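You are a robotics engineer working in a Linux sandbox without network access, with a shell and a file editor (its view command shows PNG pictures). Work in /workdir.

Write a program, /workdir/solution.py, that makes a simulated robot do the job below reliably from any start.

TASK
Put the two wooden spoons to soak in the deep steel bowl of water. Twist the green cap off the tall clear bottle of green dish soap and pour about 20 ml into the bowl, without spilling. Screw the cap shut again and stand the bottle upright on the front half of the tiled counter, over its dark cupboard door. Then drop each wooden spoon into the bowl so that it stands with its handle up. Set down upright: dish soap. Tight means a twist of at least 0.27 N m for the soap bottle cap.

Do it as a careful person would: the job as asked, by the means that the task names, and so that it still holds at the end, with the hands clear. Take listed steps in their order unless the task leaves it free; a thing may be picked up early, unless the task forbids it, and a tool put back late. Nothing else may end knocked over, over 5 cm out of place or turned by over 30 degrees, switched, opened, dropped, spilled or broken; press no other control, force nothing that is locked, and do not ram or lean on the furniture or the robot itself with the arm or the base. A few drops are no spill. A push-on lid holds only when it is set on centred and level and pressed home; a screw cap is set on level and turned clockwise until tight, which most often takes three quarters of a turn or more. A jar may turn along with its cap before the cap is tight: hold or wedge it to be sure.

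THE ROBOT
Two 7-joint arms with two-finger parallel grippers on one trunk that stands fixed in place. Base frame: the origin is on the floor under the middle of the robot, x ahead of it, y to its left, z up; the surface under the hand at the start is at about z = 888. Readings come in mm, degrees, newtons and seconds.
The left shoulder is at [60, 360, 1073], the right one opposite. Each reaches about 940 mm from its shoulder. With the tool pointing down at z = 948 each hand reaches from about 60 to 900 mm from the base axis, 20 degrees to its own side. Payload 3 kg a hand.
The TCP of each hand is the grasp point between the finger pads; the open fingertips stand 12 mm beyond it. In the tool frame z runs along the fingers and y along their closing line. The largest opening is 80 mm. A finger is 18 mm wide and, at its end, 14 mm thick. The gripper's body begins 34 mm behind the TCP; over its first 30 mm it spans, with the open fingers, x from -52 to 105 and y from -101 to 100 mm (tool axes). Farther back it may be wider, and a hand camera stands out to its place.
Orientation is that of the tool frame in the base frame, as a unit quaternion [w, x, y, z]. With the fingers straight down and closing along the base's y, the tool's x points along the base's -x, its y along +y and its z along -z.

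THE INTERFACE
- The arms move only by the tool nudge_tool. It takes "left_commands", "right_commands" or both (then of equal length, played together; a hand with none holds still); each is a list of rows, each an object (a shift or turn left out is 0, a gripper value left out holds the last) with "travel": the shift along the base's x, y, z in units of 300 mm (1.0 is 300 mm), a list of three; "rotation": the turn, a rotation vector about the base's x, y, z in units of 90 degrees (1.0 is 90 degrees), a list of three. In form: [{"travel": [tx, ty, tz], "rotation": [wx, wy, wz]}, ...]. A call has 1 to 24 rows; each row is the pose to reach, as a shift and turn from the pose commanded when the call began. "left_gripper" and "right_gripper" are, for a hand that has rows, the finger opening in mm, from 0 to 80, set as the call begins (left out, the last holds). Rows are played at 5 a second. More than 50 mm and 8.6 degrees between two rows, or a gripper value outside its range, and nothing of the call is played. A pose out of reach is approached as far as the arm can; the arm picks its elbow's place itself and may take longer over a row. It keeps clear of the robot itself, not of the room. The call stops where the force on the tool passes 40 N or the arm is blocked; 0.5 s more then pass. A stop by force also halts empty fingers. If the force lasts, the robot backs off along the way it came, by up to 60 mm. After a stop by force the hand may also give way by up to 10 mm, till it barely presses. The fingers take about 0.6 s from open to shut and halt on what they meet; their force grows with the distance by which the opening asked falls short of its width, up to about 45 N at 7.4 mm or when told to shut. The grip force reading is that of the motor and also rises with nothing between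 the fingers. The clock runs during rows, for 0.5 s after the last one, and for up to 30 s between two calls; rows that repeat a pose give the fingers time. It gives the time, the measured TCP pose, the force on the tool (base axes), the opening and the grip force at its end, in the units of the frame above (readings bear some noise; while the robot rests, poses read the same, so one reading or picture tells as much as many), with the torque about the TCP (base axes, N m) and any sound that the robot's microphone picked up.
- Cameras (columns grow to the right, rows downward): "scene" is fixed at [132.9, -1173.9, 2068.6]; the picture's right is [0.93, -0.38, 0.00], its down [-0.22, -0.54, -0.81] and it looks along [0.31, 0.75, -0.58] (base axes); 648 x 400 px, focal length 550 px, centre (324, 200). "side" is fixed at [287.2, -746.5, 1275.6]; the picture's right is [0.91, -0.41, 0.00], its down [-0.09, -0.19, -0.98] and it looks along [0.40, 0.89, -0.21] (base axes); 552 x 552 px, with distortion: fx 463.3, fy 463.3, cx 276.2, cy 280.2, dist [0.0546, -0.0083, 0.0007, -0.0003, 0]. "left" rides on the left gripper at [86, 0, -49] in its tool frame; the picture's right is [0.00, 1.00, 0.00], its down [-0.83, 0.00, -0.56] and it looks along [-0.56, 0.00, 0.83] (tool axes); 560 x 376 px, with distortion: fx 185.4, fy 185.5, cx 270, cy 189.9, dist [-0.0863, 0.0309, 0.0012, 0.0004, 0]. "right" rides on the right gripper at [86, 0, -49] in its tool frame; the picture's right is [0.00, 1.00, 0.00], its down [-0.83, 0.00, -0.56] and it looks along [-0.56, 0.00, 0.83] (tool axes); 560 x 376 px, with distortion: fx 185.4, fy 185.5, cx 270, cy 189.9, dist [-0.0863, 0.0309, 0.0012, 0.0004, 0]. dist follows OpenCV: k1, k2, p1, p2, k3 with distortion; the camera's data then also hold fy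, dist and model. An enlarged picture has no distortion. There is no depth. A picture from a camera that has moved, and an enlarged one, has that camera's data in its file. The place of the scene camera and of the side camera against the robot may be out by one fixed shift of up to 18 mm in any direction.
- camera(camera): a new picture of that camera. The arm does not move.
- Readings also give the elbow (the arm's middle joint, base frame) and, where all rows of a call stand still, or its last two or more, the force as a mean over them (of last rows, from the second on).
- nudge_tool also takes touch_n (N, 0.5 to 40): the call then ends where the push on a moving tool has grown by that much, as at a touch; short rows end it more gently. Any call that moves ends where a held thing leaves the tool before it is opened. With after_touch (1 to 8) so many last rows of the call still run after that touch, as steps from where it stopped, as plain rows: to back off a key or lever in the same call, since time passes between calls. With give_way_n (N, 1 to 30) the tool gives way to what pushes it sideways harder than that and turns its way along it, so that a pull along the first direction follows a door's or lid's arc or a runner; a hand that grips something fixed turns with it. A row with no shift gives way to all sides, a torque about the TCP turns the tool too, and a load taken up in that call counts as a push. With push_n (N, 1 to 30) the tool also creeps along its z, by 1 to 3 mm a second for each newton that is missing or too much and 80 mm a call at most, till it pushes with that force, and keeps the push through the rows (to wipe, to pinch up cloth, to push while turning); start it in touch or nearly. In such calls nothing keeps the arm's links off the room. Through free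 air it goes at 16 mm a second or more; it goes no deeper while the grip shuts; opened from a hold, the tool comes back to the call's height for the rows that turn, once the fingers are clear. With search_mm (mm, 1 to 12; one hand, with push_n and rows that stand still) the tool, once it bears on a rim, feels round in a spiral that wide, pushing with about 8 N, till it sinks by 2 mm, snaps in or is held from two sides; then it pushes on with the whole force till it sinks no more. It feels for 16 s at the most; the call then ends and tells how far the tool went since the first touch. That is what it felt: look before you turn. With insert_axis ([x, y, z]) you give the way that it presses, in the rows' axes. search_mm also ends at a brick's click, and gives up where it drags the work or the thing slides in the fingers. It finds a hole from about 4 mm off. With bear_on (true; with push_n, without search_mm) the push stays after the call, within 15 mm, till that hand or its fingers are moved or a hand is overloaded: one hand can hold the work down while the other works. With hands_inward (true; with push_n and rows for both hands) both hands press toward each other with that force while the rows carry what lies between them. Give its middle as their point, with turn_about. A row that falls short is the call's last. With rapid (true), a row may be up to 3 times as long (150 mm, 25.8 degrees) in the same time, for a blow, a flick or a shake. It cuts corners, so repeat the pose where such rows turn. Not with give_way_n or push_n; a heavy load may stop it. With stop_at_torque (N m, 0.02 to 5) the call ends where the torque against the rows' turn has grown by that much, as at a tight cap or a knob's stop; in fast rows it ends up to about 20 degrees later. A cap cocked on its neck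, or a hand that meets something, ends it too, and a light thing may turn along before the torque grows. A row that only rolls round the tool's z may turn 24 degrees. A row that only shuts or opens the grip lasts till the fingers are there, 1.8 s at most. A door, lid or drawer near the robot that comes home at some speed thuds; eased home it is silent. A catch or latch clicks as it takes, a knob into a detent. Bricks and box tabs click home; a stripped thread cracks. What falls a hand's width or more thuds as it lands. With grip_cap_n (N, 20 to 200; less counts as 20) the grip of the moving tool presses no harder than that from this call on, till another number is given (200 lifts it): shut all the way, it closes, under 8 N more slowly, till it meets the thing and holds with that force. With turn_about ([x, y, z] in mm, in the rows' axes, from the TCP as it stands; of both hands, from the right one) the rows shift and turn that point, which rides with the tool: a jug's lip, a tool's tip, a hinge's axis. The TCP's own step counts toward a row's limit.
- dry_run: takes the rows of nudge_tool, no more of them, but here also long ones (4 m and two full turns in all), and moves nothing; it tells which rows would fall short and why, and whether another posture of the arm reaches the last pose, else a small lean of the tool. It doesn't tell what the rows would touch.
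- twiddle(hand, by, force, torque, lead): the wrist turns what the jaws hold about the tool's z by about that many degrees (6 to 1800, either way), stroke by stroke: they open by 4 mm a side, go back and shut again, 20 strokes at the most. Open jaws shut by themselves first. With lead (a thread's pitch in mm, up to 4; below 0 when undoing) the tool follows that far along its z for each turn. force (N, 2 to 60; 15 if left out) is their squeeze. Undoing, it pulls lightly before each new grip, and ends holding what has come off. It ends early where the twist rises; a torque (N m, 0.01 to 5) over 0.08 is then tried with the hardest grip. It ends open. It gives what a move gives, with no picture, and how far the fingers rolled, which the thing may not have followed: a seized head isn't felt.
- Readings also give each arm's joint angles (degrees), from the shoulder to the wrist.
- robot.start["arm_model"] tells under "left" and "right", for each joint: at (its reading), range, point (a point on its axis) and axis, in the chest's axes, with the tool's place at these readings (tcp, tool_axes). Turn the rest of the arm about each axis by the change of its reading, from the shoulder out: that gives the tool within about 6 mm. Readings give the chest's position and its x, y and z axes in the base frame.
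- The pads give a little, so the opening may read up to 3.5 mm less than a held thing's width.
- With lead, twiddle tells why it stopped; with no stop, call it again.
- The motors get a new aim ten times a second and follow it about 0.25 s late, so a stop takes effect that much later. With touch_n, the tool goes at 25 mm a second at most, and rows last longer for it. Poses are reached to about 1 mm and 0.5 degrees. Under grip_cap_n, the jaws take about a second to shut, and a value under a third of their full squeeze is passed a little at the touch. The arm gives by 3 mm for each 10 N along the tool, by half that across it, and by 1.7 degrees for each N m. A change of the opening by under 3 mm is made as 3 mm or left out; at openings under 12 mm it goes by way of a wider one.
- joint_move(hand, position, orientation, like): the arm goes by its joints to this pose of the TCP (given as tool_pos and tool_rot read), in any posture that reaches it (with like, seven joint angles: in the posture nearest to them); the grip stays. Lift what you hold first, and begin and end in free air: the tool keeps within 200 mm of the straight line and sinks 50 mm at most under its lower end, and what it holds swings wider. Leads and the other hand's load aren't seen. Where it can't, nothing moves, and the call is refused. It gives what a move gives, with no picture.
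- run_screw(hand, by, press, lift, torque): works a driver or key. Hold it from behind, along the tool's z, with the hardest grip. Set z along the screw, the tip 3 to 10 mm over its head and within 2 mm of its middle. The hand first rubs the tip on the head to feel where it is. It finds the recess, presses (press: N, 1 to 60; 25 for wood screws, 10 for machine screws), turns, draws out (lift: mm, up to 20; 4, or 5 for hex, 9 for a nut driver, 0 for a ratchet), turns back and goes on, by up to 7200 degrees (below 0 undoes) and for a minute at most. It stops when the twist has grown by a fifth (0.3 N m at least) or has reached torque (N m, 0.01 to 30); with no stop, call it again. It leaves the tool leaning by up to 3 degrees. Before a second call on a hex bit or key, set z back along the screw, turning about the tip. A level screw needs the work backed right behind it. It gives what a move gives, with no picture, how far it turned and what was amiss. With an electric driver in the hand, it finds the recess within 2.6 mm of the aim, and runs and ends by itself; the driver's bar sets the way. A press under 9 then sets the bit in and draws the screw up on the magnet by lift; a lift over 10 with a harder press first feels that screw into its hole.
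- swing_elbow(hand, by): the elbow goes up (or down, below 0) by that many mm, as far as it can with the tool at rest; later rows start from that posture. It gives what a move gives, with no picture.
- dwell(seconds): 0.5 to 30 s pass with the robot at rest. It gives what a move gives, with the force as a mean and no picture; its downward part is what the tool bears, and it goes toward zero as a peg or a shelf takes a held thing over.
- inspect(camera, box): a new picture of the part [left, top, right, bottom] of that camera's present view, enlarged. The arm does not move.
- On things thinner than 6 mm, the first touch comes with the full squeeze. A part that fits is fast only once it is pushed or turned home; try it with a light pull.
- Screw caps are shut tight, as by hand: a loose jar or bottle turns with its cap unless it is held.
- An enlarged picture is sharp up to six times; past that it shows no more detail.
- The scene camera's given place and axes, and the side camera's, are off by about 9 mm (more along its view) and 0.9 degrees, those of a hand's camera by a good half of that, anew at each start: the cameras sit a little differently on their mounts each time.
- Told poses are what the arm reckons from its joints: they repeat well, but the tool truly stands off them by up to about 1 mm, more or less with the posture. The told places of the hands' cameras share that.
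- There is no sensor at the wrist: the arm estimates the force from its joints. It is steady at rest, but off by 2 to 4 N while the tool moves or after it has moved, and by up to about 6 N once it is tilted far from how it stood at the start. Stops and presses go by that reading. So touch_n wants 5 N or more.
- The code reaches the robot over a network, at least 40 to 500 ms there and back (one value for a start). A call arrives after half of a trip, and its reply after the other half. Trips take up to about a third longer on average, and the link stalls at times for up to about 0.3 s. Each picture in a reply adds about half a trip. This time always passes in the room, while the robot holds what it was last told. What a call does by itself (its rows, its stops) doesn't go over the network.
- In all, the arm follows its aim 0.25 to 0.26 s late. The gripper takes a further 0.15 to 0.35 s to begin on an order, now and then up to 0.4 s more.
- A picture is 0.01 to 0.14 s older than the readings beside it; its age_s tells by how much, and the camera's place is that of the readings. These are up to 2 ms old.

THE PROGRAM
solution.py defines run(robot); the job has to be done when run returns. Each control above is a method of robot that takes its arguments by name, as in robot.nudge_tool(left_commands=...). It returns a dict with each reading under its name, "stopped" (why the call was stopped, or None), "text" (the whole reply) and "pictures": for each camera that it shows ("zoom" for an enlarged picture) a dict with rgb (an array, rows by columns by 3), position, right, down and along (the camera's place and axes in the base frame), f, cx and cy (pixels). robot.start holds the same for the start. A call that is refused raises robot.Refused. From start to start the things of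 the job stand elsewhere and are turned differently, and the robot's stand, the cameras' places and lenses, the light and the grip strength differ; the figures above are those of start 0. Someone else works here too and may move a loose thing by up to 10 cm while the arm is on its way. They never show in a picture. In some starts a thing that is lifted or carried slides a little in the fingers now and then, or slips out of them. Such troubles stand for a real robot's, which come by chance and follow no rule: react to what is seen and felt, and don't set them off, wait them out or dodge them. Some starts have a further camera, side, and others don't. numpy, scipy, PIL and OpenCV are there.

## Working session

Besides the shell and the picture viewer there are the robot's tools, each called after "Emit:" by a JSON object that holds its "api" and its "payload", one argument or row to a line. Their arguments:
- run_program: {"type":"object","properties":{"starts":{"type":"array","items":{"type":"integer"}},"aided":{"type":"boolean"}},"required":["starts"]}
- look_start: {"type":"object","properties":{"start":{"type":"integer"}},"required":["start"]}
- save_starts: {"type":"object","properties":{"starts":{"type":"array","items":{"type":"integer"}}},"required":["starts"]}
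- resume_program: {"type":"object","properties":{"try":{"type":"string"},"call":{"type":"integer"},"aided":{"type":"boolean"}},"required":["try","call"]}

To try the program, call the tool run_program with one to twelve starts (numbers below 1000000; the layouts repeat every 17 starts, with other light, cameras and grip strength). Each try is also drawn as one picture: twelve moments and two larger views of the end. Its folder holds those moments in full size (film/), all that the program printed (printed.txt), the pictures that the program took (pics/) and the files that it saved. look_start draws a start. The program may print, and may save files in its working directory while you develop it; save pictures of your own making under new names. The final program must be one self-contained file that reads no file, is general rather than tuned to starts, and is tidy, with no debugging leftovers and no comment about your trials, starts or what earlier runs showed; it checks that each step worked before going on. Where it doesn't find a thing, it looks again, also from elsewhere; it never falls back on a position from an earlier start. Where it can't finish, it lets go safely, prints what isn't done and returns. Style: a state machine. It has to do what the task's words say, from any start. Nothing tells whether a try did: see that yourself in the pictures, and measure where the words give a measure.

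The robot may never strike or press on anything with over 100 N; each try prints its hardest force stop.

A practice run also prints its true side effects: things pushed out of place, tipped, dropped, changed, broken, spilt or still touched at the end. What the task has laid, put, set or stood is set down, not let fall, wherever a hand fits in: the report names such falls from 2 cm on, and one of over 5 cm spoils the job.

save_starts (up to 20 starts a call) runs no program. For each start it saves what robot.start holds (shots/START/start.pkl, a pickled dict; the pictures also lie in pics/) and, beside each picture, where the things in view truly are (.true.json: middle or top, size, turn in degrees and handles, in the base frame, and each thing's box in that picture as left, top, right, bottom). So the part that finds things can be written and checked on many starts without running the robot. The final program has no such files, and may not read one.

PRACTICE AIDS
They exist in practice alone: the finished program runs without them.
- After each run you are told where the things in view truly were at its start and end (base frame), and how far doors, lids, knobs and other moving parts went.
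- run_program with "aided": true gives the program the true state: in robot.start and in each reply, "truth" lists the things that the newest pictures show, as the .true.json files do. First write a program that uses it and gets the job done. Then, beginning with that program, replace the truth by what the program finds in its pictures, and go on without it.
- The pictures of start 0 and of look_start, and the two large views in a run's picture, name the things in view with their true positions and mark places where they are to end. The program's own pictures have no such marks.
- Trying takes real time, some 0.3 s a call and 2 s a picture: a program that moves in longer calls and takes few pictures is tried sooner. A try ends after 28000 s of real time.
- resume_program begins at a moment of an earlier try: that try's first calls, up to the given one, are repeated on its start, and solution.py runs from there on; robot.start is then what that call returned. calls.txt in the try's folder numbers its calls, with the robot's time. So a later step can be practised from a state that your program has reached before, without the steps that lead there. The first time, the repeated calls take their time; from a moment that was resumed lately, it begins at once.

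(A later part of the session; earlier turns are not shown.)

```bash
cd /workdir && cat dev/c_view.py dev/d_room.py dev/e_spoons.py
```

```text
# ---------------------------------------------------------------- pictures

class View:
    """A picture with its camera model."""

    def __init__(self, picture, shift=0.0, tiles=np.zeros(3)):
        self.rgb, self.tiles = np.asarray(picture["rgb"]), tiles
        self.size = np.array(self.rgb.shape[1::-1])
        self.eye = np.array(picture["position"], float) + shift
        self.axes = np.array([picture["right"], picture["down"], picture["along"]], float)
        self.lens = np.array([[picture["f"], 0, picture["cx"]],
                              [0, picture.get("fy", picture["f"]), picture["cy"]], [0, 0, 1]], float)
        self.dist = np.array(picture.get("dist", np.zeros(5)), float)

    def project(self, points):
        local = (np.asarray(points, float) - self.eye) @ self.axes.T
        flat = np.clip(local[..., :2] / np.maximum(local[..., 2:], 1e-3), -6, 6)
        x, y = flat[..., 0], flat[..., 1]
        k1, k2, p1, p2, k3 = self.dist
        r2 = x * x + y * y
        gain = 1 + r2 * (k1 + r2 * (k2 + r2 * k3))
        bent = np.stack([x * gain + 2 * p1 * x * y + p2 * (r2 + 2 * x * x),
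                         y * gain + 2 * p2 * x * y + p1 * (r2 + 2 * y * y)], -1)
        return bent * self.lens.diagonal()[:2] + self.lens[:2, 2]

    def sample(self, points, image):
        """The image at a grid of points, and which of them the picture holds."""
        pixels = self.project(points).astype(np.float32)
        seen = ((pixels >= 0) & (pixels <= self.size - 1)).all(-1)
        return cv2.remap(image.astype(np.float32), pixels[..., 0], pixels[..., 1], cv2.INTER_LINEAR,
                         borderMode=cv2.BORDER_REPLICATE), seen

    def colours(self):
        """Logarithms of the red, green and blue values, counted from those of the tiles."""
        return np.log(cv2.GaussianBlur(self.rgb.astype(np.float32), (0, 0), 0.8) + 5) - self.tiles


class Eyes:
    """The two hand cameras, with their true mounts and the tiles' colour in each."""

    def __init__(self, rig):
        self.rig = rig
        self.mount = {hand: np.zeros(3) for hand in HANDS}
        self.tiles = {hand: np.zeros(3) for hand in HANDS}
        self.lens = {hand: View(rig.now["pictures"][hand]) for hand in HANDS}
        self.facing = {hand: self.lens[hand].axes @ rig.tool(hand)[1] for hand in HANDS}

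    def view(self, hand, picture):
        return View(picture, self.rig.tool(hand)[1] @ self.mount[hand], self.tiles[hand])

    def whole(self, hand):
        return self.view(hand, self.rig.call("camera", camera=hand)["pictures"][hand])

    def zoom(self, hand, points):
        """An enlarged picture that holds the points."""
        lens, (point, axes) = self.lens[hand], self.rig.tool(hand)
        lens.eye, lens.axes = point + axes @ (CAMERA_AT + self.mount[hand]), self.facing[hand] @ axes.T
        pixels = lens.project(points)
        low = np.clip(pixels.min(0), 0, lens.size - 20)
        high = np.clip(pixels.max(0), low + 20, lens.size)
        box = [int(edge) for edge in (*low, *high)]
        return self.view(hand, self.rig.call("inspect", camera=hand, box=box)["pictures"]["zoom"])

    def calibrate(self, hand):
        """Find the camera's mount by a look at the fingers. Returns whether that worked."""
        self.mount[hand] = np.zeros(3)
        point, axes = self.rig.tool(hand)
        box = point + corners(np.array([9, 0, 4]), [0, 30, 28]) @ axes.T
        self.rig.grip(hand, 0)
        self.rig.wait(0.5)
        shut = self.zoom(hand, box)
        self.rig.grip(hand, 80)
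        self.rig.wait(0.5)
        self.mount[hand], match = find_mount(shut, self.zoom(hand, box), (point, axes))
        return match > 0.45


def find_mount(shut, opened, tool):
    """How far a hand camera sits from its told place (tool axes), by the outline of the shut fingers."""
    face, tip, pad, back, length, cell = 9.0, 12.0, 8.1, 12.8, 15.2, 0.2
    z, y = grid(((-30, 36), (-34, 34)), cell)
    plane = tool[0] + vector(face, y, z) @ tool[1].T
    slopes = [np.gradient(cv2.GaussianBlur(view.sample(plane, view.colours()[..., 1])[0], (0, 0), 1.5))
              for view in (shut, opened)]
    across, ends, sides = (np.tanh(slope / 0.1) for slope in (
        slopes[0][1], abs(slopes[0][0]) - abs(slopes[1][0]), abs(slopes[0][1]) - abs(slopes[1][1])))
    best = (-np.inf,)
    for scale in np.arange(0.78, 1.3, 0.005):
        dz, dy = (axis / scale for axis in grid(((-22, 2), (-18, 18)), cell))
        beside = (dz < -1) & (dz > 1 - length)

        def line(offset):
            return np.maximum(0, 1 - abs(offset) * scale / cell)

        marks = ((across, line(abs(dy) - pad) * np.sign(dy) * beside),
                 (sides, line(abs(dy) - back) * beside),
                 (ends, line(dz) * (abs(dy) < back)))
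        match = sum(cv2.matchTemplate(image, (mark / abs(mark).sum()).astype(np.float32), cv2.TM_CCORR)
                    for image, mark in marks)
        i, j = np.unravel_index(np.argmax(match), match.shape)
        if match[i, j] > best[0]:
            best = (match[i, j], scale, y[i, j] + 18, z[i, j] + 22)
    match, scale, y_tip, z_tip = best
    seen = np.array([face, y_tip, z_tip]) - CAMERA_AT
    return np.array([face, 0, tip]) - seen / scale - CAMERA_AT, float(match) / 3


# ---------------------------------------------------------------- the counter

# The counter's frame has its origin on the tiles, mid-way over the cupboard door, x toward the wall.
TOP = 888.0
TILES = ((-148.0, 415.0), (-645.0, 180.0))
SINK = ((-43.0, 301.0), (-553.0, -172.0))


def inside(x, y, rectangle, margin=0.0):
    (x0, x1), (y0, y1) = rectangle
    return (x > x0 + margin) & (x < x1 - margin) & (y > y0 + margin) & (y < y1 - margin)


class Counter:
    def __init__(self, x, y, yaw):
        self.origin, self.yaw, self.axes = np.array([x, y, TOP]), float(yaw), turn([0, 0, yaw])

    def place(self, x, y, height=0.0):
        return self.origin + vector(x, y, height) @ self.axes.T

    def local(self, points):
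        return (np.asarray(points, float) - self.origin) @ self.axes


def warmth(view):
    """High on the beige tiles, low on steel, wall and floor."""
    rgb = cv2.GaussianBlur(view.rgb.astype(np.float32), (0, 0), 1.0)
    return rgb[..., 0] - rgb[..., 2]


def find_counter(view):
    """Match the pattern of tiles round the sink. Returns the counter and the match, 0 to 1."""
    cell, window, field = 4.0, ((-136.0, 400.0), (-700.0, -60.0)), ((0.0, 1400.0), (-900.0, 600.0))
    wx, wy = grid(window, cell)
    pattern = (inside(wx, wy, TILES) & ~inside(wx, wy, SINK)).astype(np.float32)
    warm, (x, y), best = warmth(view), grid(field, cell), (-1.0,)
    for yaw in range(-24, 25, 3):
        frame = Counter(0, 0, yaw)
        flat, seen = view.sample(frame.place(x, y), warm)
        match = cv2.matchTemplate(np.where(seen, flat, np.float32(10)), pattern, cv2.TM_CCOEFF_NORMED)
        i, j = np.unravel_index(np.argmax(match), match.shape)
        best = max(best, (match[i, j], *frame.place(x[i, j] - window[0][0], y[i, j] - window[1][0])[:2], yaw))

    def mismatch(pose):
        flat, seen = view.sample(Counter(*pose).place(wx, wy), warm)
        return -np.corrcoef(np.where(seen, flat, 10).ravel(), pattern.ravel())[0, 1]

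    fit = polish(mismatch, best[1:], [4, 4, 1])
    return Counter(*fit.x), -fit.fun


def tile_colour(view, counter):
    x, y = grid(TILES, 8.0)
    colour, seen = view.sample(counter.place(x, y), view.colours() + view.tiles)
    return np.median(colour[seen & ~inside(x, y, SINK, -10) & (y < 60) & (x < 300)], 0)


# ---------------------------------------------------------------- finding the spoons

SPOON, HEAD, HEAD_WIDTH, HANDLE = 299.0, 78.0, 48.0, 12.0    # length, head's length, widths
AREA = ((-200.0, 440.0), (-680.0, 215.0))


class Spoon:
    """A spoon by the tip of its head and the direction from its handle to that tip."""

    def __init__(self, tip, way, match=1.0):
        self.tip, self.way, self.match = tip, way, match

    def at(self, distance):
        return self.tip - np.multiply.outer(distance, self.way)


def wood_map(views, counter, cell):
    """How much deeper in colour than the tiles round it each place of the counter is, 0 to 1, and where that is known."""
    def blur(image, width):
        small = cv2.resize(image.astype(np.float32), None, fx=0.25, fy=0.25, interpolation=cv2.INTER_AREA)
        return cv2.resize(cv2.GaussianBlur(small, (0, 0), width / cell / 4), image.shape[::-1])

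    x, y = grid(AREA, cell)
    points, total, weights = counter.place(x, y, 7.0), 0.0, 1e-6
    for view in views:
        colour, seen = view.sample(points, view.colours())
        red, green, blue = np.moveaxis(colour, -1, 0)
        depth = red - blue
        plain = seen & (depth > -0.13) & (depth < 0.4) & (red > -0.8) & (abs(red - green - 0.4 * depth) < 0.07)
        plain &= ~ndimage.binary_dilation((depth > 0.4) & ~inside(x, y, SINK), iterations=int(5 / cell))
        ground = 0.0
        for _ in range(4):
            ground = blur(plain * np.clip(depth, ground - 0.05, ground + 0.04), 25) / (blur(plain, 25) + 0.02)
        reach = np.linalg.norm(points - view.eye, axis=-1)
        weight = plain * (view.lens[0, 0] * (view.eye[2] - TOP) / reach ** 2) ** 2
        total, weights = total + weight * np.clip((depth - ground) / 0.12, 0, 1), weights + weight
    known = (weights > 1e-3) & inside(x, y, TILES, -15)
    return (total / weights * known).astype(np.float32), known.astype(np.float32)


def spoon_parts(back, across):
    """Which places behind and beside a spoon's tip lie on it, and which lie round it."""
    def body(margin):
        head = np.hypot((back - HEAD / 2) / (HEAD / 2 + margin), across / (HEAD_WIDTH / 2 + margin)) < 1
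        return head | ((back > HEAD / 2) & (back < SPOON + margin) & (abs(across) < HANDLE / 2 + margin))

    return body(0), body(13) & ~body(2)


def spoon_patterns(back, across):
    """Weights for head and handle: positive on them, negative round them."""
    on, beside = spoon_parts(back, across)
    return np.array([(on & part) / (on & part).sum() - (beside & part) / (beside & part).sum()
                     for part in (back < HEAD, back >= HEAD)], np.float32)


def find_spoons(views, counter, count):
    """Up to count spoons that lie on the counter, the clearest first."""
    fine, coarse, pad = 1.25, 2.5, 68
    wood, corner = wood_map(views, counter, fine)[0], np.array(AREA)[:, 0]
    wood *= ~inside(*grid(AREA, fine), SINK, 35)
    back, across = grid(((-15, SPOON + 15), (-40, 40.1)), fine)
    patterns = spoon_patterns(back, across)
    used = patterns.any(0)
    back, across, patterns = back[used], across[used], patterns[:, used]
    dx, dy = grid([(-pad * coarse, pad * coarse + 1)] * 2, coarse)

    def cells(x, y, yaw):
        offsets = np.outer(SPOON / 2 - back, heading(yaw)) + np.outer(across, heading(yaw + 90))
        return ((offsets[:, :2] + [x, y] - corner) / fine).T

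    def matches(pose):
        return patterns @ ndimage.map_coordinates(wood, cells(*pose), order=1)

    spoons = []
    for _ in range(count):
        small, best = np.pad(cv2.GaussianBlur(wood, (0, 0), 1.0)[::2, ::2], pad), (-1.0,)
        for yaw in range(0, 360, 3):
            c, s, _ = heading(yaw)
            head, handle = (cv2.matchTemplate(small, pattern, cv2.TM_CCORR)
                            for pattern in spoon_patterns(SPOON / 2 - dx * c - dy * s, dy * c - dx * s))
            match = np.maximum(head, 0) * np.maximum(handle, 0)
            index = np.unravel_index(np.argmax(match), match.shape)
            best = max(best, (match[index], *(corner + np.array(index) * coarse), yaw))
        pose = polish(lambda pose: -matches(pose).sum(), best[1:], [3, 3, 1.5]).x
        if matches(pose).min() < 0.33:
            break
        way = heading(pose[2] + counter.yaw)
        spoons.append(Spoon(counter.place(*pose[:2], HANDLE / 2) + way * SPOON / 2, way, matches(pose).min()))
        taken = np.zeros(wood.shape, np.uint8)
        taken[tuple(np.clip(cells(*pose).T[patterns.max(0) > 0].round(), 0, np.array(wood.shape) - 1).astype(int).T)] = 1
        wood = wood * (cv2.dilate(taken, np.ones((9, 9))) == 0)
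    return spoons


def find_again(view, counter, spoon, back):
    """Fit a spoon near its place to what a close picture shows round a point this far back from its tip."""
    cell, frame = 1.25, turn([0, 0, azimuth_of(spoon.way)])
    near = norm(counter.place(*grid(AREA, cell)) - spoon.at(back)) < 125
    maps = [image * near for image in wood_map([view], counter, cell)]
    along, across = np.meshgrid(np.arange(-15, SPOON + 15, 3.0), np.arange(-38, 38.1, 2.0))
    on, beside = spoon_parts(along, across)
    offsets, on = vector(back - along, across, 0)[on | beside], on[on | beside]

    def read(values):
        points = spoon.at(back) + (offsets @ turn([0, 0, values[2]]).T + [*values[:2], 0]) @ frame.T
        cells = (counter.local(points)[:, :2] - np.array(AREA)[:, 0]) / cell
        return (ndimage.map_coordinates(image, cells.T, order=1) for image in maps)

    def mismatch(values):
        wood, known = read(values)
        return (0.5 * wood[~on].sum() - (wood - 0.4 * known)[on].sum()) / on.sum()

    fit = polish(mismatch, min(zip(*choices(np.arange(-48, 49, 8), np.arange(-16, 17, 4), (-5, 0, 5))), key=mismatch), 2).x
    (wood, known), way = read(fit), heading(azimuth_of(spoon.way) + fit[2])
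    match = wood[on].sum() / (known[on].sum() + 10) - wood[~on].sum() / (known[~on].sum() + 10)
    return Spoon(spoon.at(back) + frame @ [*fit[:2], 0] + back * way, way, match)
```

```bash
cd /workdir && cat dev/f_things.py
```

```text
# ---------------------------------------------------------------- finding the bottle and the bowl

CAP_RADIUS, CAP_LOW, CAP_HIGH = 15.2, 252.5, 267.5    # heights are over the bottle's foot
OVAL = 0.61                                           # the bottle's depth to its width
POOL = np.array([(1.2, 31, 20.8), (8.4, 38.4, 25.4), (25, 37.3, 22.8), (100, 31, 19)])    # the soap's height, half width, half depth
LABEL = ([-25, -12, 0, 20, 40, 60], [-23.2, -20.2, -19.0, -20.6, -22.8, -24.5])    # its x and z in the tool frame
RIM_RADIUS, BOWL_DEPTH = 97.7, 146.0
RING = heading(np.arange(0, 360, 5))


def greenness(view):
    """Above 0 where a picture is greener than the tiles and not blue, grey or white."""
    red, green, blue = np.moveaxis(view.colours(), -1, 0)
    return green - red - 0.43 * np.maximum(blue - red, -0.1) - np.maximum(blue - red - 0.45, 0)


def best_place(centre, reach, cell, score):
    """The place in a level square round centre that scores highest, and its score."""
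    x, y = grid([(-reach, reach + cell / 2)] * 2, cell)
    places = centre + vector(x, y, 0).reshape(-1, 1, 3)
    scores = score(places)
    return places[np.argmax(scores), 0], float(scores.max())


def find_foot(views, centre, reach):
    """Where all the views see green soap just over the counter."""
    images = [np.clip(greenness(view) / 0.1, -1, 1.5) for view in views]
    disc = np.concatenate([RING[::9] * 7, RING[::6] * 17]) + 8 * UP

    def score(places):
        samples = [view.sample(places + disc, image) for view, image in zip(views, images)]
        return np.prod([np.maximum((green * seen).mean(1), 0) for green, seen in samples], 0) ** (1 / len(views))

    foot, match = best_place(at_height(centre, TOP), reach, 4.0, score)
    return foot if match > 0.4 else None


def find_cap(view, foot, reach):
    """Fit the cap's outline. Returns the point under it at the height of foot, and the match."""
    image = np.clip(greenness(view) / 0.12, 0, 1)
    away = (RING @ (foot - view.eye) > 0)[:, None]
    edge = RING * CAP_RADIUS + UP * np.where(away, CAP_HIGH, CAP_LOW)
    match = 0.0
    for reach, cell, gap in ((reach, 2.0, 3.0), (4.0, 0.25, 0.8)):
        def score(places):
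            (inner, seen), (outer, _) = (view.sample(places + edge + RING * side, image) for side in (-gap, gap))
            return ((inner - outer) * seen).mean(1)

        foot, match = best_place(foot, reach, cell, score)
    return foot, match


def find_front(view, foot, yaw):
    """Which end of the bottle's width the cap's flap points to: yaw or its opposite. The label is on the other."""
    far = yaw if heading(yaw) @ (foot - view.eye) > 0 else yaw + 180
    x, y = grid(((21, 26), (-3, 3.1)), 1.0)
    green = view.sample(foot + vector(x, y, CAP_HIGH + 5) @ turn([0, 0, far]).T, greenness(view))[0]
    return far if (green > 0.06).mean() > 0.4 else far + 180


def oval(yaw):
    return (RING * [1, OVAL, 1]) @ turn([0, 0, yaw]).T


def find_yaw(view, foot):
    """The direction of the bottle's width, by the outline of its soap seen from above."""
    image = np.clip(greenness(view) / 0.07, 0, 1)
    matches = []
    for yaw in range(0, 180, 2):
        ring = oval(yaw)
        heights = np.where(ring @ (foot - view.eye) > 0, 16, 4)[:, None] * UP

        def score(places):
            inner, outer = (view.sample(places + ring * size + heights, image)[0] for size in (35, 43))
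            return (inner - outer).mean(1)

        matches.append(best_place(foot, 9.0, 1.5, score)[1])
    weights = np.maximum(matches - 0.9 * np.max(matches), 0) + 1e-9
    return azimuth_of(weights @ heading(np.arange(0, 360, 4))) / 2, max(matches)


class Bowl:
    def __init__(self, centre, tilt):
        self.centre, self.axes = centre, turn([*tilt, 0])
        self.bottom = centre - BOWL_DEPTH * self.axes[:, 2]

    def rim(self, radius=RIM_RADIUS):
        return self.centre + radius * RING @ self.axes.T


def find_bowl(view, counter):
    """Fit a circle to the bowl's rim, a thin bright line in the sink."""
    middle = counter.place(*np.mean(SINK, 1), 22)
    pixel = norm(view.eye - middle) / view.lens[0, 0]
    size = int(9 / pixel) | 1
    ridge = cv2.morphologyEx(view.colours()[..., 1], cv2.MORPH_TOPHAT, np.ones((size, size)))
    ridge = cv2.GaussianBlur(np.minimum(ridge / 0.4, 1), (0, 0), 1.5 / pixel)

    def score(rims):
        return view.sample(rims, ridge)[0].mean(1)

    best = (0.0,)
    for height in (-10, 0, 10):
        for tilt in ((0, 0), (8, 0), (-8, 0), (0, 8), (0, -8)):
            ring = Bowl(np.zeros(3), tilt).rim()
            centre, match = best_place(middle + height * UP, 70, 3.0, lambda places: score(places + ring))
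            best = max(best, (match, *centre, *tilt))
    fit = polish(lambda values: -score(Bowl(values[:3], values[3:]).rim()[None])[0], best[1:], 2)
    return Bowl(fit.x[:3], fit.x[3:]), -fit.fun


def leaning_spoon(bowl, side, offset, aside=0.0):
    """A spoon that leans on the rim at this side of the bowl, its tip offset toward that side and aside."""
    out, across = (heading(azimuth) @ bowl.axes.T for azimuth in (side, side + 90))
    tip = bowl.bottom + np.asarray(offset)[..., None] * out + np.asarray(aside)[..., None] * across
    way = tip - (bowl.centre + (RIM_RADIUS - HANDLE / 2) * out)
    return Spoon(tip, way / norm(way)[..., None])


def find_standing(view, bowl):
    """Up to two spoons that lean on the rim, by their handles: lines of warmer colour that end as a spoon does."""
    spoons = leaning_spoon(bowl, *choices(np.arange(0, 360, 2), np.arange(-48, 9, 8), np.arange(-40, 41, 5)))
    distances = np.arange(110, SPOON - 5, 6)
    points = spoons.tip[:, None] - distances[:, None] * spoons.way[:, None]
    colours, sight = view.colours(), points - view.eye
    aside = np.cross(sight / norm(sight)[..., None], spoons.way[:, None])
    lengths = 6 * norm(aside)    # as they appear
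    aside *= 11 / norm(aside)[..., None]
    on, left, right = (view.sample(points + side * aside, colours[..., 0] - colours[..., 2])[0] for side in (0, 1, -1))
    contrast = np.clip((on - np.maximum(left, right)) / 0.08, 0, 1)
    depth = (bowl.centre - points) @ bowl.axes[:, 2]
    through_rim = points + sight * (depth / (sight @ bowl.axes[:, 2]))[..., None]
    lengths *= (depth <= 0) | (norm(through_rim - bowl.centre) < RIM_RADIUS - 5)
    found = []
    for _ in range(2):
        matches = ((contrast - 0.4) * lengths).sum(1) / 100
        best = np.argmax(matches)
        if matches[best] < 0.3:
            break
        found.append(Spoon(spoons.tip[best], spoons.way[best], matches[best]))
        normal = np.cross(spoons.tip[best] - view.eye, spoons.way[best])
        contrast *= abs(sight @ normal) / norm(normal) > 8
    return found


def pool_size(height):
    return np.array([np.interp(height, POOL[:, 0], POOL[:, i]) for i in (1, 2)])


def soap_volume(level):
    return float(np.pi * pool_size(np.linspace(POOL[0, 0], level, 100)).prod(0).mean() * (level - POOL[0, 0]) / 1000)


def find_soap(view, foot, azimuth):
    """Fit the outline of the soap in the standing bottle. Returns its volume and the misfit."""
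    green = cv2.GaussianBlur(greenness(view), (0, 0), 1.0)
    green -= np.median(green)
    labels, count = ndimage.label(ndimage.binary_opening(green > 0.07, iterations=3))
    if not count:
        return None, np.inf
    soap = labels == 1 + np.argmax(np.bincount(labels.ravel())[1:])
    ways = RING[:, :2].T
    seen = (np.argwhere(soap)[:, ::-1] @ ways).max(0)
    pixel = norm(view.eye - foot) / view.lens[0, 0]

    def misfit(values):
        level, ahead, up, size, twist = values
        shape = np.concatenate([RING * [*pool_size(z), 0] + z * UP for z in (POOL[0, 0], min(level, POOL[1, 0]), level)])
        outline = view.project(foot + size * shape @ turn([0, 0, azimuth + twist]).T + ahead * heading(azimuth) + up * UP)
        return np.r_[((outline @ ways).max(0) - seen) * pixel, 0.1 * twist, 30 * (size - 1)]

    fit = optimize.least_squares(misfit, [15, 0, 0, 1, 0], loss="soft_l1", f_scale=0.3)
    return soap_volume(fit.x[0]), float(abs(fit.fun).mean())


class Label:
    """Follows the bottle's slips in the fingers by the print on its label, which faces the hand's camera.

    The slide is in the tool's axes; the pivot is the angle by which the bottle tips further than the hand.
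    """

    def __init__(self, view, tool):
        self.slide, self.pivot = np.zeros(3), 0.0
        read = self.reader(view, tool)
        self.coarse, self.fine = (read(self.points(cell)) for cell in (0.8, 0.4))

    @staticmethod
    def points(cell, margin=0.0):
        x, y = grid(((-24 - margin, 57 + margin), (-9 - margin / 4, 9 + margin / 4)), cell)
        return vector(x, y, np.interp(x, *LABEL) + y * y / 26)

    @staticmethod
    def reader(view, tool):
        image = view.colours()[..., 0]

        def read(points):
            flat = cv2.GaussianBlur(view.sample(tool[0] + points @ tool[1].T, image)[0], (0, 0), 1.0)
            flat -= cv2.GaussianBlur(flat, (0, 0), 2.0)
            return flat / np.sqrt(cv2.GaussianBlur(flat * flat, (0, 0), 6.0) + 1e-5)

        return read

    def follow(self, view, tool):
        """Update slide and pivot from a new picture, if it shows the label. Returns the match."""
        read, points, wide = self.reader(view, tool), self.points(0.4), self.points(0.8, 6.4)

        def mismatch(values):
            return -np.corrcoef(read(points @ turn([0, -values[3], 0]).T + values[:3]).ravel(), self.fine.ravel())[0, 1]

        def guesses(along):
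            for pivot, depth in zip(*choices(self.pivot + np.arange(-9, 9.1, 0.6), np.arange(-4, 6.1, 0.4))):
                axes, slide = turn([0, -pivot, 0]), self.slide + [along, 0, depth]
                match = cv2.matchTemplate(read(wide @ axes.T + slide), self.coarse, cv2.TM_CCOEFF_NORMED)
                i, j = np.unravel_index(np.argmax(match), match.shape)
                yield match[i, j], *(slide + axes @ [0.8 * i - 6.4, 0.8 * j - 1.6, 0]), pivot

        fit = polish(mismatch, [*self.slide, self.pivot], 0.3)
        if -fit.fun < 0.45 or abs(fit.x[3] - self.pivot) > 0.35 or norm(fit.x[:3] - self.slide) > 1.1:
            for along in (0, -11, 11, -22, 22):
                fits = [polish(mismatch, guess[1:], 0.3) for guess in sorted(guesses(along))[-4:]]
                fit = min(fit, *fits, key=lambda fit: fit.fun)
                if -fit.fun > 0.45:
                    break
        if -fit.fun > 0.35:
            self.slide, self.pivot = fit.x[:3], fit.x[3]
        return -fit.fun
```

```bash
cd /workdir && cat dev/g_plan.py dev/h_ways.py
```

```text
# ---------------------------------------------------------------- arm model and way finding

# Balls (x, y, z, radius) in the tool frame that cover fingers, gripper body, camera and wrist housing.
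HAND_BALLS = np.array([(0, y, z, 28) for y in (-75, -38, 0, 38, 75) for z in (-61, -85)]
                      + [(0, -25, -16, 16), (0, 25, -16, 16), (*CAMERA_AT, 22), (50, 0, -72, 14),
                         (0, 0, -135, 50), (-62, 0, -125, 28), (0, 0, -195, 55), (0, 0, -230, 50)], float)
NO_LOAD = np.zeros((0, 4))
ARM_RADII = np.array([58, 52, 42, 45, 62, 66, 66, 65], float)

# Fixed things and the things that stand in the corner, in the counter's frame, as upright prisms:
# x from, x to, y from, y to, height from, height to, and the radius by which the outline is grown.
WORKTOP = np.array([(-180, 500, -1500, 1500, -900, 0, 0)], float)
BASIN = np.array([(-8, 225, -517, -212, 0, 15, 0)], float)    # a load that may touch the counter keeps off it
FURNITURE = np.array([
    (415, 900, -1500, 1500, 0, 1500, 0),      # the wall
    (115, 500, 180, 1500, 0, 1500, 0),        # the side panel
    (40, 500, 200, 1500, 400, 1500, 0),       # the shelf with the oven
    (-60, 500, 230, 1500, 0, 190, 0),         # things on the next counter
    (250, 500, -1500, -650, 0, 280, 0),       # the back of the next sink
    (185, 270, -362, -362, 0, 90, 15),        # the spout
    (249, 249, -414, -310, 0, 86, 28),        # the taps
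    (180, 235, 118, 118, 0, 242, 45),         # the bottles in the corner
    (267, 322, 14, 14, 0, 186, 28),
    (332, 400, 78, 160, 0, 290, 32),
], float)


class Arm:
    """Kinematics of one arm for many postures at once."""

    def __init__(self, start, hand):
        model, chest, chest_axes = start["arm_model"][hand], start["chest position"], np.array(start["chest axes"])
        self.side = 1 if hand == "left" else -1
        self.zero, self.range = np.array(model["at"]), np.array(model["range"])
        self.pivots = chest + np.array([*model["point"], model["tcp"]]) @ chest_axes
        self.spins = np.array(model["axis"]) @ chest_axes
        self.spins /= norm(self.spins)[:, None]
        self.cross = np.cross(np.eye(3), self.spins[:, None])
        self.tool = Rotation.from_matrix((np.array(model["tool_axes"]) @ chest_axes).T).as_matrix()

    def forward(self, joints):
        """The joints' points with the TCP last, the joints' axes, and the tool's axes."""
        angles = np.radians(joints - self.zero)[..., None, None]
        turns = np.eye(3) + np.sin(angles) * self.cross + (1 - np.cos(angles)) * (self.cross @ self.cross)
        points, spins, axes = [np.tile(self.pivots[0], (len(joints), 1))], [], np.eye(3)
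        for i in range(7):
            axes = axes @ turns[:, i]
            spins.append(axes @ self.spins[i])
            points.append(points[-1] + axes @ (self.pivots[i + 1] - self.pivots[i]))
        return np.stack(points, 1), np.stack(spins, 1), axes @ self.tool

    def follow(self, joints, poses):
        """The nearest postures that reach the poses, and how far they miss them."""
        goal = axes_of(poses)
        for step in range(4):
            points, spins, axes = self.forward(joints)
            miss = np.c_[(poses[:, :3] - points[:, 7]) / 300, np.cross(axes, goal, axis=1).sum(2) / 2]
            if step == 3:
                return joints, norm(miss) * 300
            jacobian = np.concatenate([np.cross(spins, points[:, 7:] - points[:, :7]) / 300, spins], 2)
            square = jacobian.transpose(0, 2, 1) @ jacobian + 2e-3 * np.eye(6)
            joints = joints + np.degrees(jacobian @ np.linalg.solve(square, miss[..., None]))[..., 0]

    def slack(self, joints):
        """How many degrees the posture keeps from the joints' limits and from a stretched elbow."""
        limits = np.minimum(joints - self.range[:, 0], self.range[:, 1] - joints).min(-1)
        return np.minimum(limits, joints[..., 3] - 30)

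    def balls(self, joints, load=NO_LOAD):
        """Centres and radii of balls that cover the arm, the hand and its load."""
        points, spins, axes = self.forward(joints)
        elbow, wrist, aside = points[:, 3], points[:, 4], self.side * spins[:, 5]
        forearm = wrist - elbow
        arm = np.stack([wrist, wrist - 75 * aside, elbow + 0.75 * forearm - 70 * aside,
                        elbow + 0.55 * forearm - 40 * aside, elbow + 0.35 * forearm,
                        elbow - 45 * spins[:, 3], elbow + 45 * spins[:, 3], (points[:, 1] + points[:, 2]) / 2], 1)
        held = np.concatenate([np.broadcast_to(part, (len(joints), *part.shape[-2:])) for part in (HAND_BALLS, load)], 1)
        centres = points[:, 7:] + held[..., :3] @ axes.transpose(0, 2, 1)
        return np.concatenate([arm, centres], 1), np.c_[np.tile(ARM_RADII, (len(joints), 1)), held[..., 3]]


def prism_distance(points, prisms):
    """From each point to the nearest prism; below 0 inside one."""
    points, prisms = points.astype(np.float32)[..., None], prisms.astype(np.float32).T
    x, y, z = (np.maximum(prisms[2 * i] - points[..., i, :], points[..., i, :] - prisms[2 * i + 1]) for i in range(3))
    flat = np.hypot(np.maximum(x, 0), np.maximum(y, 0)) + np.minimum(np.maximum(x, y), 0) - prisms[6]
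    return (np.hypot(np.maximum(flat, 0), np.maximum(z, 0)) + np.minimum(np.maximum(flat, z), 0)).min(-1, initial=1e3)


class Ways:
    """Candidate ways of one hand, followed side by side; those that fail drop out as they go.

    A way's merit is 1 with ample room and joint range all along it, and 0 at the least that will do.
    A hand that stands cramped at the start may go on if it gains room.
    """

    def __init__(self, planner, hand, pose, joints):
        self.planner, self.hand, self.arm = planner, hand, planner.arms[hand]
        self.start_pose, self.start_joints = pose, joints[None]
        self.notes = {"pose": pose[None], "joints": joints[None], "merit": np.ones(1)}

    def __getitem__(self, name):
        return self.notes[name]

    def __len__(self):
        return len(self["merit"])

    def note(self, **values):
        self.notes.update({name: np.array(value) for name, value in values.items()})

    def keep(self, which):
        self.notes = {name: values[which] for name, values in self.notes.items()}

    def branch(self, **options):
        """Split each way into one for every combination of the options."""
        which, *values = choices(np.arange(len(self)), *options.values())
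        self.keep(which)
        self.note(**dict(zip(options, values)))

    def turn_to(self, yaw):
        """Split each way into the turns left and right to a yaw (noted as "yaw")."""
        self.note(yaw=self["pose"][:, 3] + (yaw - self["pose"][:, 3]) % 360)
        self.branch(round_about=(0, -360))
        self.note(yaw=self["yaw"] + self["round_about"])
        self.keep(abs(self["yaw"] - self["pose"][:, 3]) < 300)

    def go(self, name, poses, load=None, ignore=(), spare=()):
        """Extend each way in a straight line to its pose, which is noted under name.

        Things named in ignore count neither for the arm nor for its load; those in spare count for the arm alone.
        """
        self.note(**{name: np.broadcast_to(poses, (len(self), 5)), "origin": self["pose"]})
        if not len(self):
            return
        count = len(between(self["pose"], self[name], 35.0, 12.0))
        cramped = 12 - self.planner.room(self.hand, self.start_joints, NO_LOAD, ignore, spare)[0]
        least_slack = min(8, self.arm.slack(self.start_joints)[0] - 3)
        for share in np.arange(1, count + 1) / count:
            pose = self["origin"] + share * (self[name] - self["origin"])
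            joints, miss = self.arm.follow(self["joints"], pose)
            room = self.planner.room(self.hand, joints, NO_LOAD if load is None else self[load], ignore, spare)
            room += np.maximum(cramped - norm(pose[:, :3] - self.start_pose[:3]) / 8, 0)
            merit = np.min([self["merit"], (room - 6) / 30, (self.arm.slack(joints) - least_slack) / 20, 2 - miss], 0)
            self.note(pose=pose, joints=joints, merit=merit)
            self.keep(merit > 0)
            if not len(self):
                return

    def rank(self, bonus, count):
        """Keep the count best ways, the best first."""
        self.keep(np.argsort(-(self["merit"] + bonus), kind="stable")[:count])

    def best_of_each(self, name):
        """Of ranked ways that share a value of this note, keep the best one."""
        self.keep(np.sort(np.unique(self[name], return_index=True)[1]))

    def first(self):
        return {name: values[0] for name, values in self.notes.items()}


class Planner:
    """What stands where, and how much room a posture leaves."""

    def __init__(self, rig, start, counter):
        self.rig, self.counter = rig, counter
        self.arms = {hand: Arm(start, hand) for hand in HANDS}
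        self.things = {"furniture": FURNITURE, "basin": BASIN}

    def put(self, name, *columns):
        """Note a thing as upright cylinders, each (point on its top, length, radius)."""
        tops = [(*self.counter.local(top), length, radius) for top, length, radius in columns]
        self.things[name] = np.reshape([(x, x, y, y, h - length, h, radius) for x, y, h, length, radius in tops], (-1, 7))

    def put_spoons(self, name, spoons):
        self.put(name, *[(point + 9 * UP, 18, 9) for spoon in spoons for point in spoon.at(np.linspace(20, SPOON - 6, 12))])

    def ways(self, hand):
        return Ways(self, hand, self.rig.pose(hand), self.rig.joints(hand))

    def room(self, hand, joints, load, ignore, spare):
        centres, radii = self.arms[hand].balls(joints, load)
        local, own = self.counter.local(centres), len(ARM_RADII) + len(HAND_BALLS)
        rooms = [3 * (prism_distance(local[:, :own], WORKTOP) - radii[:, :own])]    # its height is sure: less room will do
        for part, skipped in ((slice(own), (*ignore, "basin")), (slice(own, None), (*ignore, *spare))):
            prisms = np.concatenate([prisms for name, prisms in self.things.items() if name not in skipped])
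            rooms.append(prism_distance(local[:, part], prisms) - radii[:, part])
        if "other hand" not in ignore:
            other = HANDS[hand == "left"]
            others, sizes = (values[0] for values in self.arms[other].balls(self.rig.joints(other)[None]))
            rooms.append((spatial.distance.cdist(centres.reshape(-1, 3), others) - sizes).min(1).reshape(radii.shape) - radii)
        return np.concatenate(rooms, 1).min(1)


# ---------------------------------------------------------------- the ways that the job needs

WAIST, SHORT = 100.0, 8.0           # the bottle is held this high, the TCP this far short of its axis
LIP = np.array([162.0, 0.0, 20.0])  # the lower edge of its mouth in the tool frame
BOTTLE_BALLS = np.array([(x, 0, SHORT, r) for x, r in ((-65, 42), (0, 34), (60, 37), (110, 30), (150, 15))], float)
CAP_GRIP = 262.0


def route(ways, target, **options):
    """Extend the ways to a pose, straight or by way of higher ground nearer the robot."""
    ways.note(target=np.broadcast_to(target, (len(ways), 5)))
    ways.turn_to(ways["target"][:, 3])
    ways.branch(level=(0, 1130, 1240, 1340), nearer=(0, 150))
    ways.note(target=pose_at(ways["target"][:, :3], ways["yaw"], ways["target"][:, 4]))
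    for name, end in (("up", "pose"), ("over", "target")):
        via = ways[end].copy()
        via[:, 0] -= ways["nearer"] * (name == "over")
        via[:, 2] = np.maximum(via[:, 2], ways["level"])
        ways.go(name, via, **options)
    ways.go("end", ways["target"], **options)
    ways.rank(-ways["level"] / 8000 - ways["nearer"] / 1000, len(ways))


def carry_ways(planner, foot, place, twist):
    """The left hand, from over the bottle, takes it by the cap to a place and turns it by twist."""
    ways = planner.ways("left")
    ways.branch(share=(0, 0.5, 1))
    yaw = ways["pose"][:, 3] - ways["share"] * twist
    ways.note(first=yaw, last=yaw + twist)
    for name, point, height, yaw in (("hover", foot, 75, "first"), ("grip", foot, 0, "first"),
                                     ("put", place, 0, "last"), ("off", place, 75, "last")):
        ways.go(name, pose_at(point + (CAP_GRIP + height) * UP, ways[yaw]), ignore=("bottle",))
    ways.rank(-ways["share"] / 10, 1)
    return ways


def hold_ways(ways, foot, azimuth):
    """The right hand comes level to the bottle's waist."""
    ways.note(foot=foot, azimuth=azimuth)
    ways.turn_to(ways["azimuth"] - 180)
    for name, back, height, lean in (("high", 230, 230, -50), ("before", 85, WAIST, -90), ("hold", SHORT, WAIST, -90)):
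        point = ways["foot"] - back * heading(ways["azimuth"]) + height * UP
        ways.go(name, pose_at(point, ways["yaw"], lean), ignore=("bottle", "other hand"))


def pour_pose(lip, yaw, tilt):
    return carrying(LIP, lip, yaw, tilt - 90)


def pour_ways(ways, bowl, ignore=()):
    """The held bottle goes up, over to the bowl, and tips about its lip."""
    ways.branch(aim=np.arange(80, 125, 10))
    ways.note(load=np.tile(BOTTLE_BALLS, (len(ways), 1, 1)),
              yaw=ways["pose"][:, 3] + wrap(ways["aim"] - 180 - ways["pose"][:, 3]),
              lip=bowl.centre - 15 * heading(ways["aim"]) + [-15, 0, 60])
    options = {"load": "load", "ignore": ("bottle", *ignore), "spare": ("basin", "bowl", "flat spoons")}
    ways.go("lifted", moved(ways["pose"], 50 * UP), **options)
    for name, shift, tilt in (("away", (-100, 150, 250), 20), ("near", (-125, 30, 170), 50),
                              ("ready", (0, 0, 40), 80), ("level", (0, 0, 0), 92), ("tipped", (0, 0, 0), 112)):
        ways.go(name, pour_pose(ways["lip"] + shift, ways["yaw"], tilt), **options)


def gauge_poses(foot, azimuth):
    """Poses from which the left camera sees the soap's level, the best first."""
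    rise, aside, distance, aim = choices((30, 38, 46), (10, 25, 40), (300, 250), (0, 6))
    yaw = azimuth - 90 - aside
    eye = foot + distance[:, None] * (np.sin(np.radians(rise))[:, None] * UP - np.cos(np.radians(rise))[:, None] * heading(yaw))
    return carrying(CAMERA_AT, eye + 10 * UP, yaw, 56 - rise - aim)


def gauge_ways(planner, foot, azimuth, ignore=()):
    """The left hand goes from over the bottle to where it can read the level."""
    ways, poses = planner.ways("left"), gauge_poses(foot, azimuth)
    ways.go("above", pose_at(foot + (CAP_GRIP + 60) * UP, ways["pose"][0, 3]), ignore=ignore)
    ways.branch(index=np.arange(len(poses)))
    ways.turn_to(poses[ways["index"], 3])
    ways.note(gauge=pose_at(poses[ways["index"], :3], ways["yaw"], poses[ways["index"], 4]))
    ways.go("aside", pose_at(at_height(ways["gauge"], foot[2] + CAP_GRIP + 40), ways["yaw"]), ignore=ignore)
    ways.go("gauge", ways["gauge"], ignore=ignore)
    ways.rank(-ways["index"] / 30, 1)
    return ways


def free_places(counter, spoons):
    """Places over the cupboard door that are clear of the spoons, and how well each keeps out of the arms' way."""
    x, y = choices(np.arange(-70, 71, 20), np.arange(-50, 91, 20))
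    places, clear = counter.place(x, y), np.ones(len(x), bool)
    for spoon in spoons:
        clear &= spatial.distance.cdist(places, spoon.at(np.linspace(0, SPOON, 30))).min(1) > 70
    return places[clear], (y - 0.5 * x)[clear] / 200


def plan_work(planner, bowl, spoons):
    """Choose where and how turned the bottle stands while it is open. Returns its foot and azimuth."""
    ways, (places, worth) = planner.ways("right"), free_places(planner.counter, spoons)
    ways.branch(index=np.arange(len(places)), azimuth=np.arange(50, 95, 10))
    hold_ways(ways, places[ways["index"]], ways["azimuth"])
    ways.rank(0.5 * worth[ways["index"]], 120)
    pour_ways(ways, bowl, ("other hand",))
    ways.rank(0.5 * worth[ways["index"]], len(ways))
    best = (-np.inf, None, None)
    ways.best_of_each("index")
    for i in range(min(len(ways), 30)):
        gauge = gauge_ways(planner, ways["foot"][i], ways["azimuth"][i], ("other hand", "bottle"))
        if len(gauge):
            merit = min(ways["merit"][i], gauge["merit"][0]) + 0.5 * worth[ways["index"][i]] - gauge["index"][0] / 30
            if merit > best[0]:
                best = (merit, ways["foot"][i], ways["azimuth"][i])
        if best[0] > ways["merit"][i] + 0.5 * worth[ways["index"][i]] - 0.1:
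            break
    if best[1] is None:
        raise Trouble("there is no place where both hands can work on the bottle")
    return best[1:]
```

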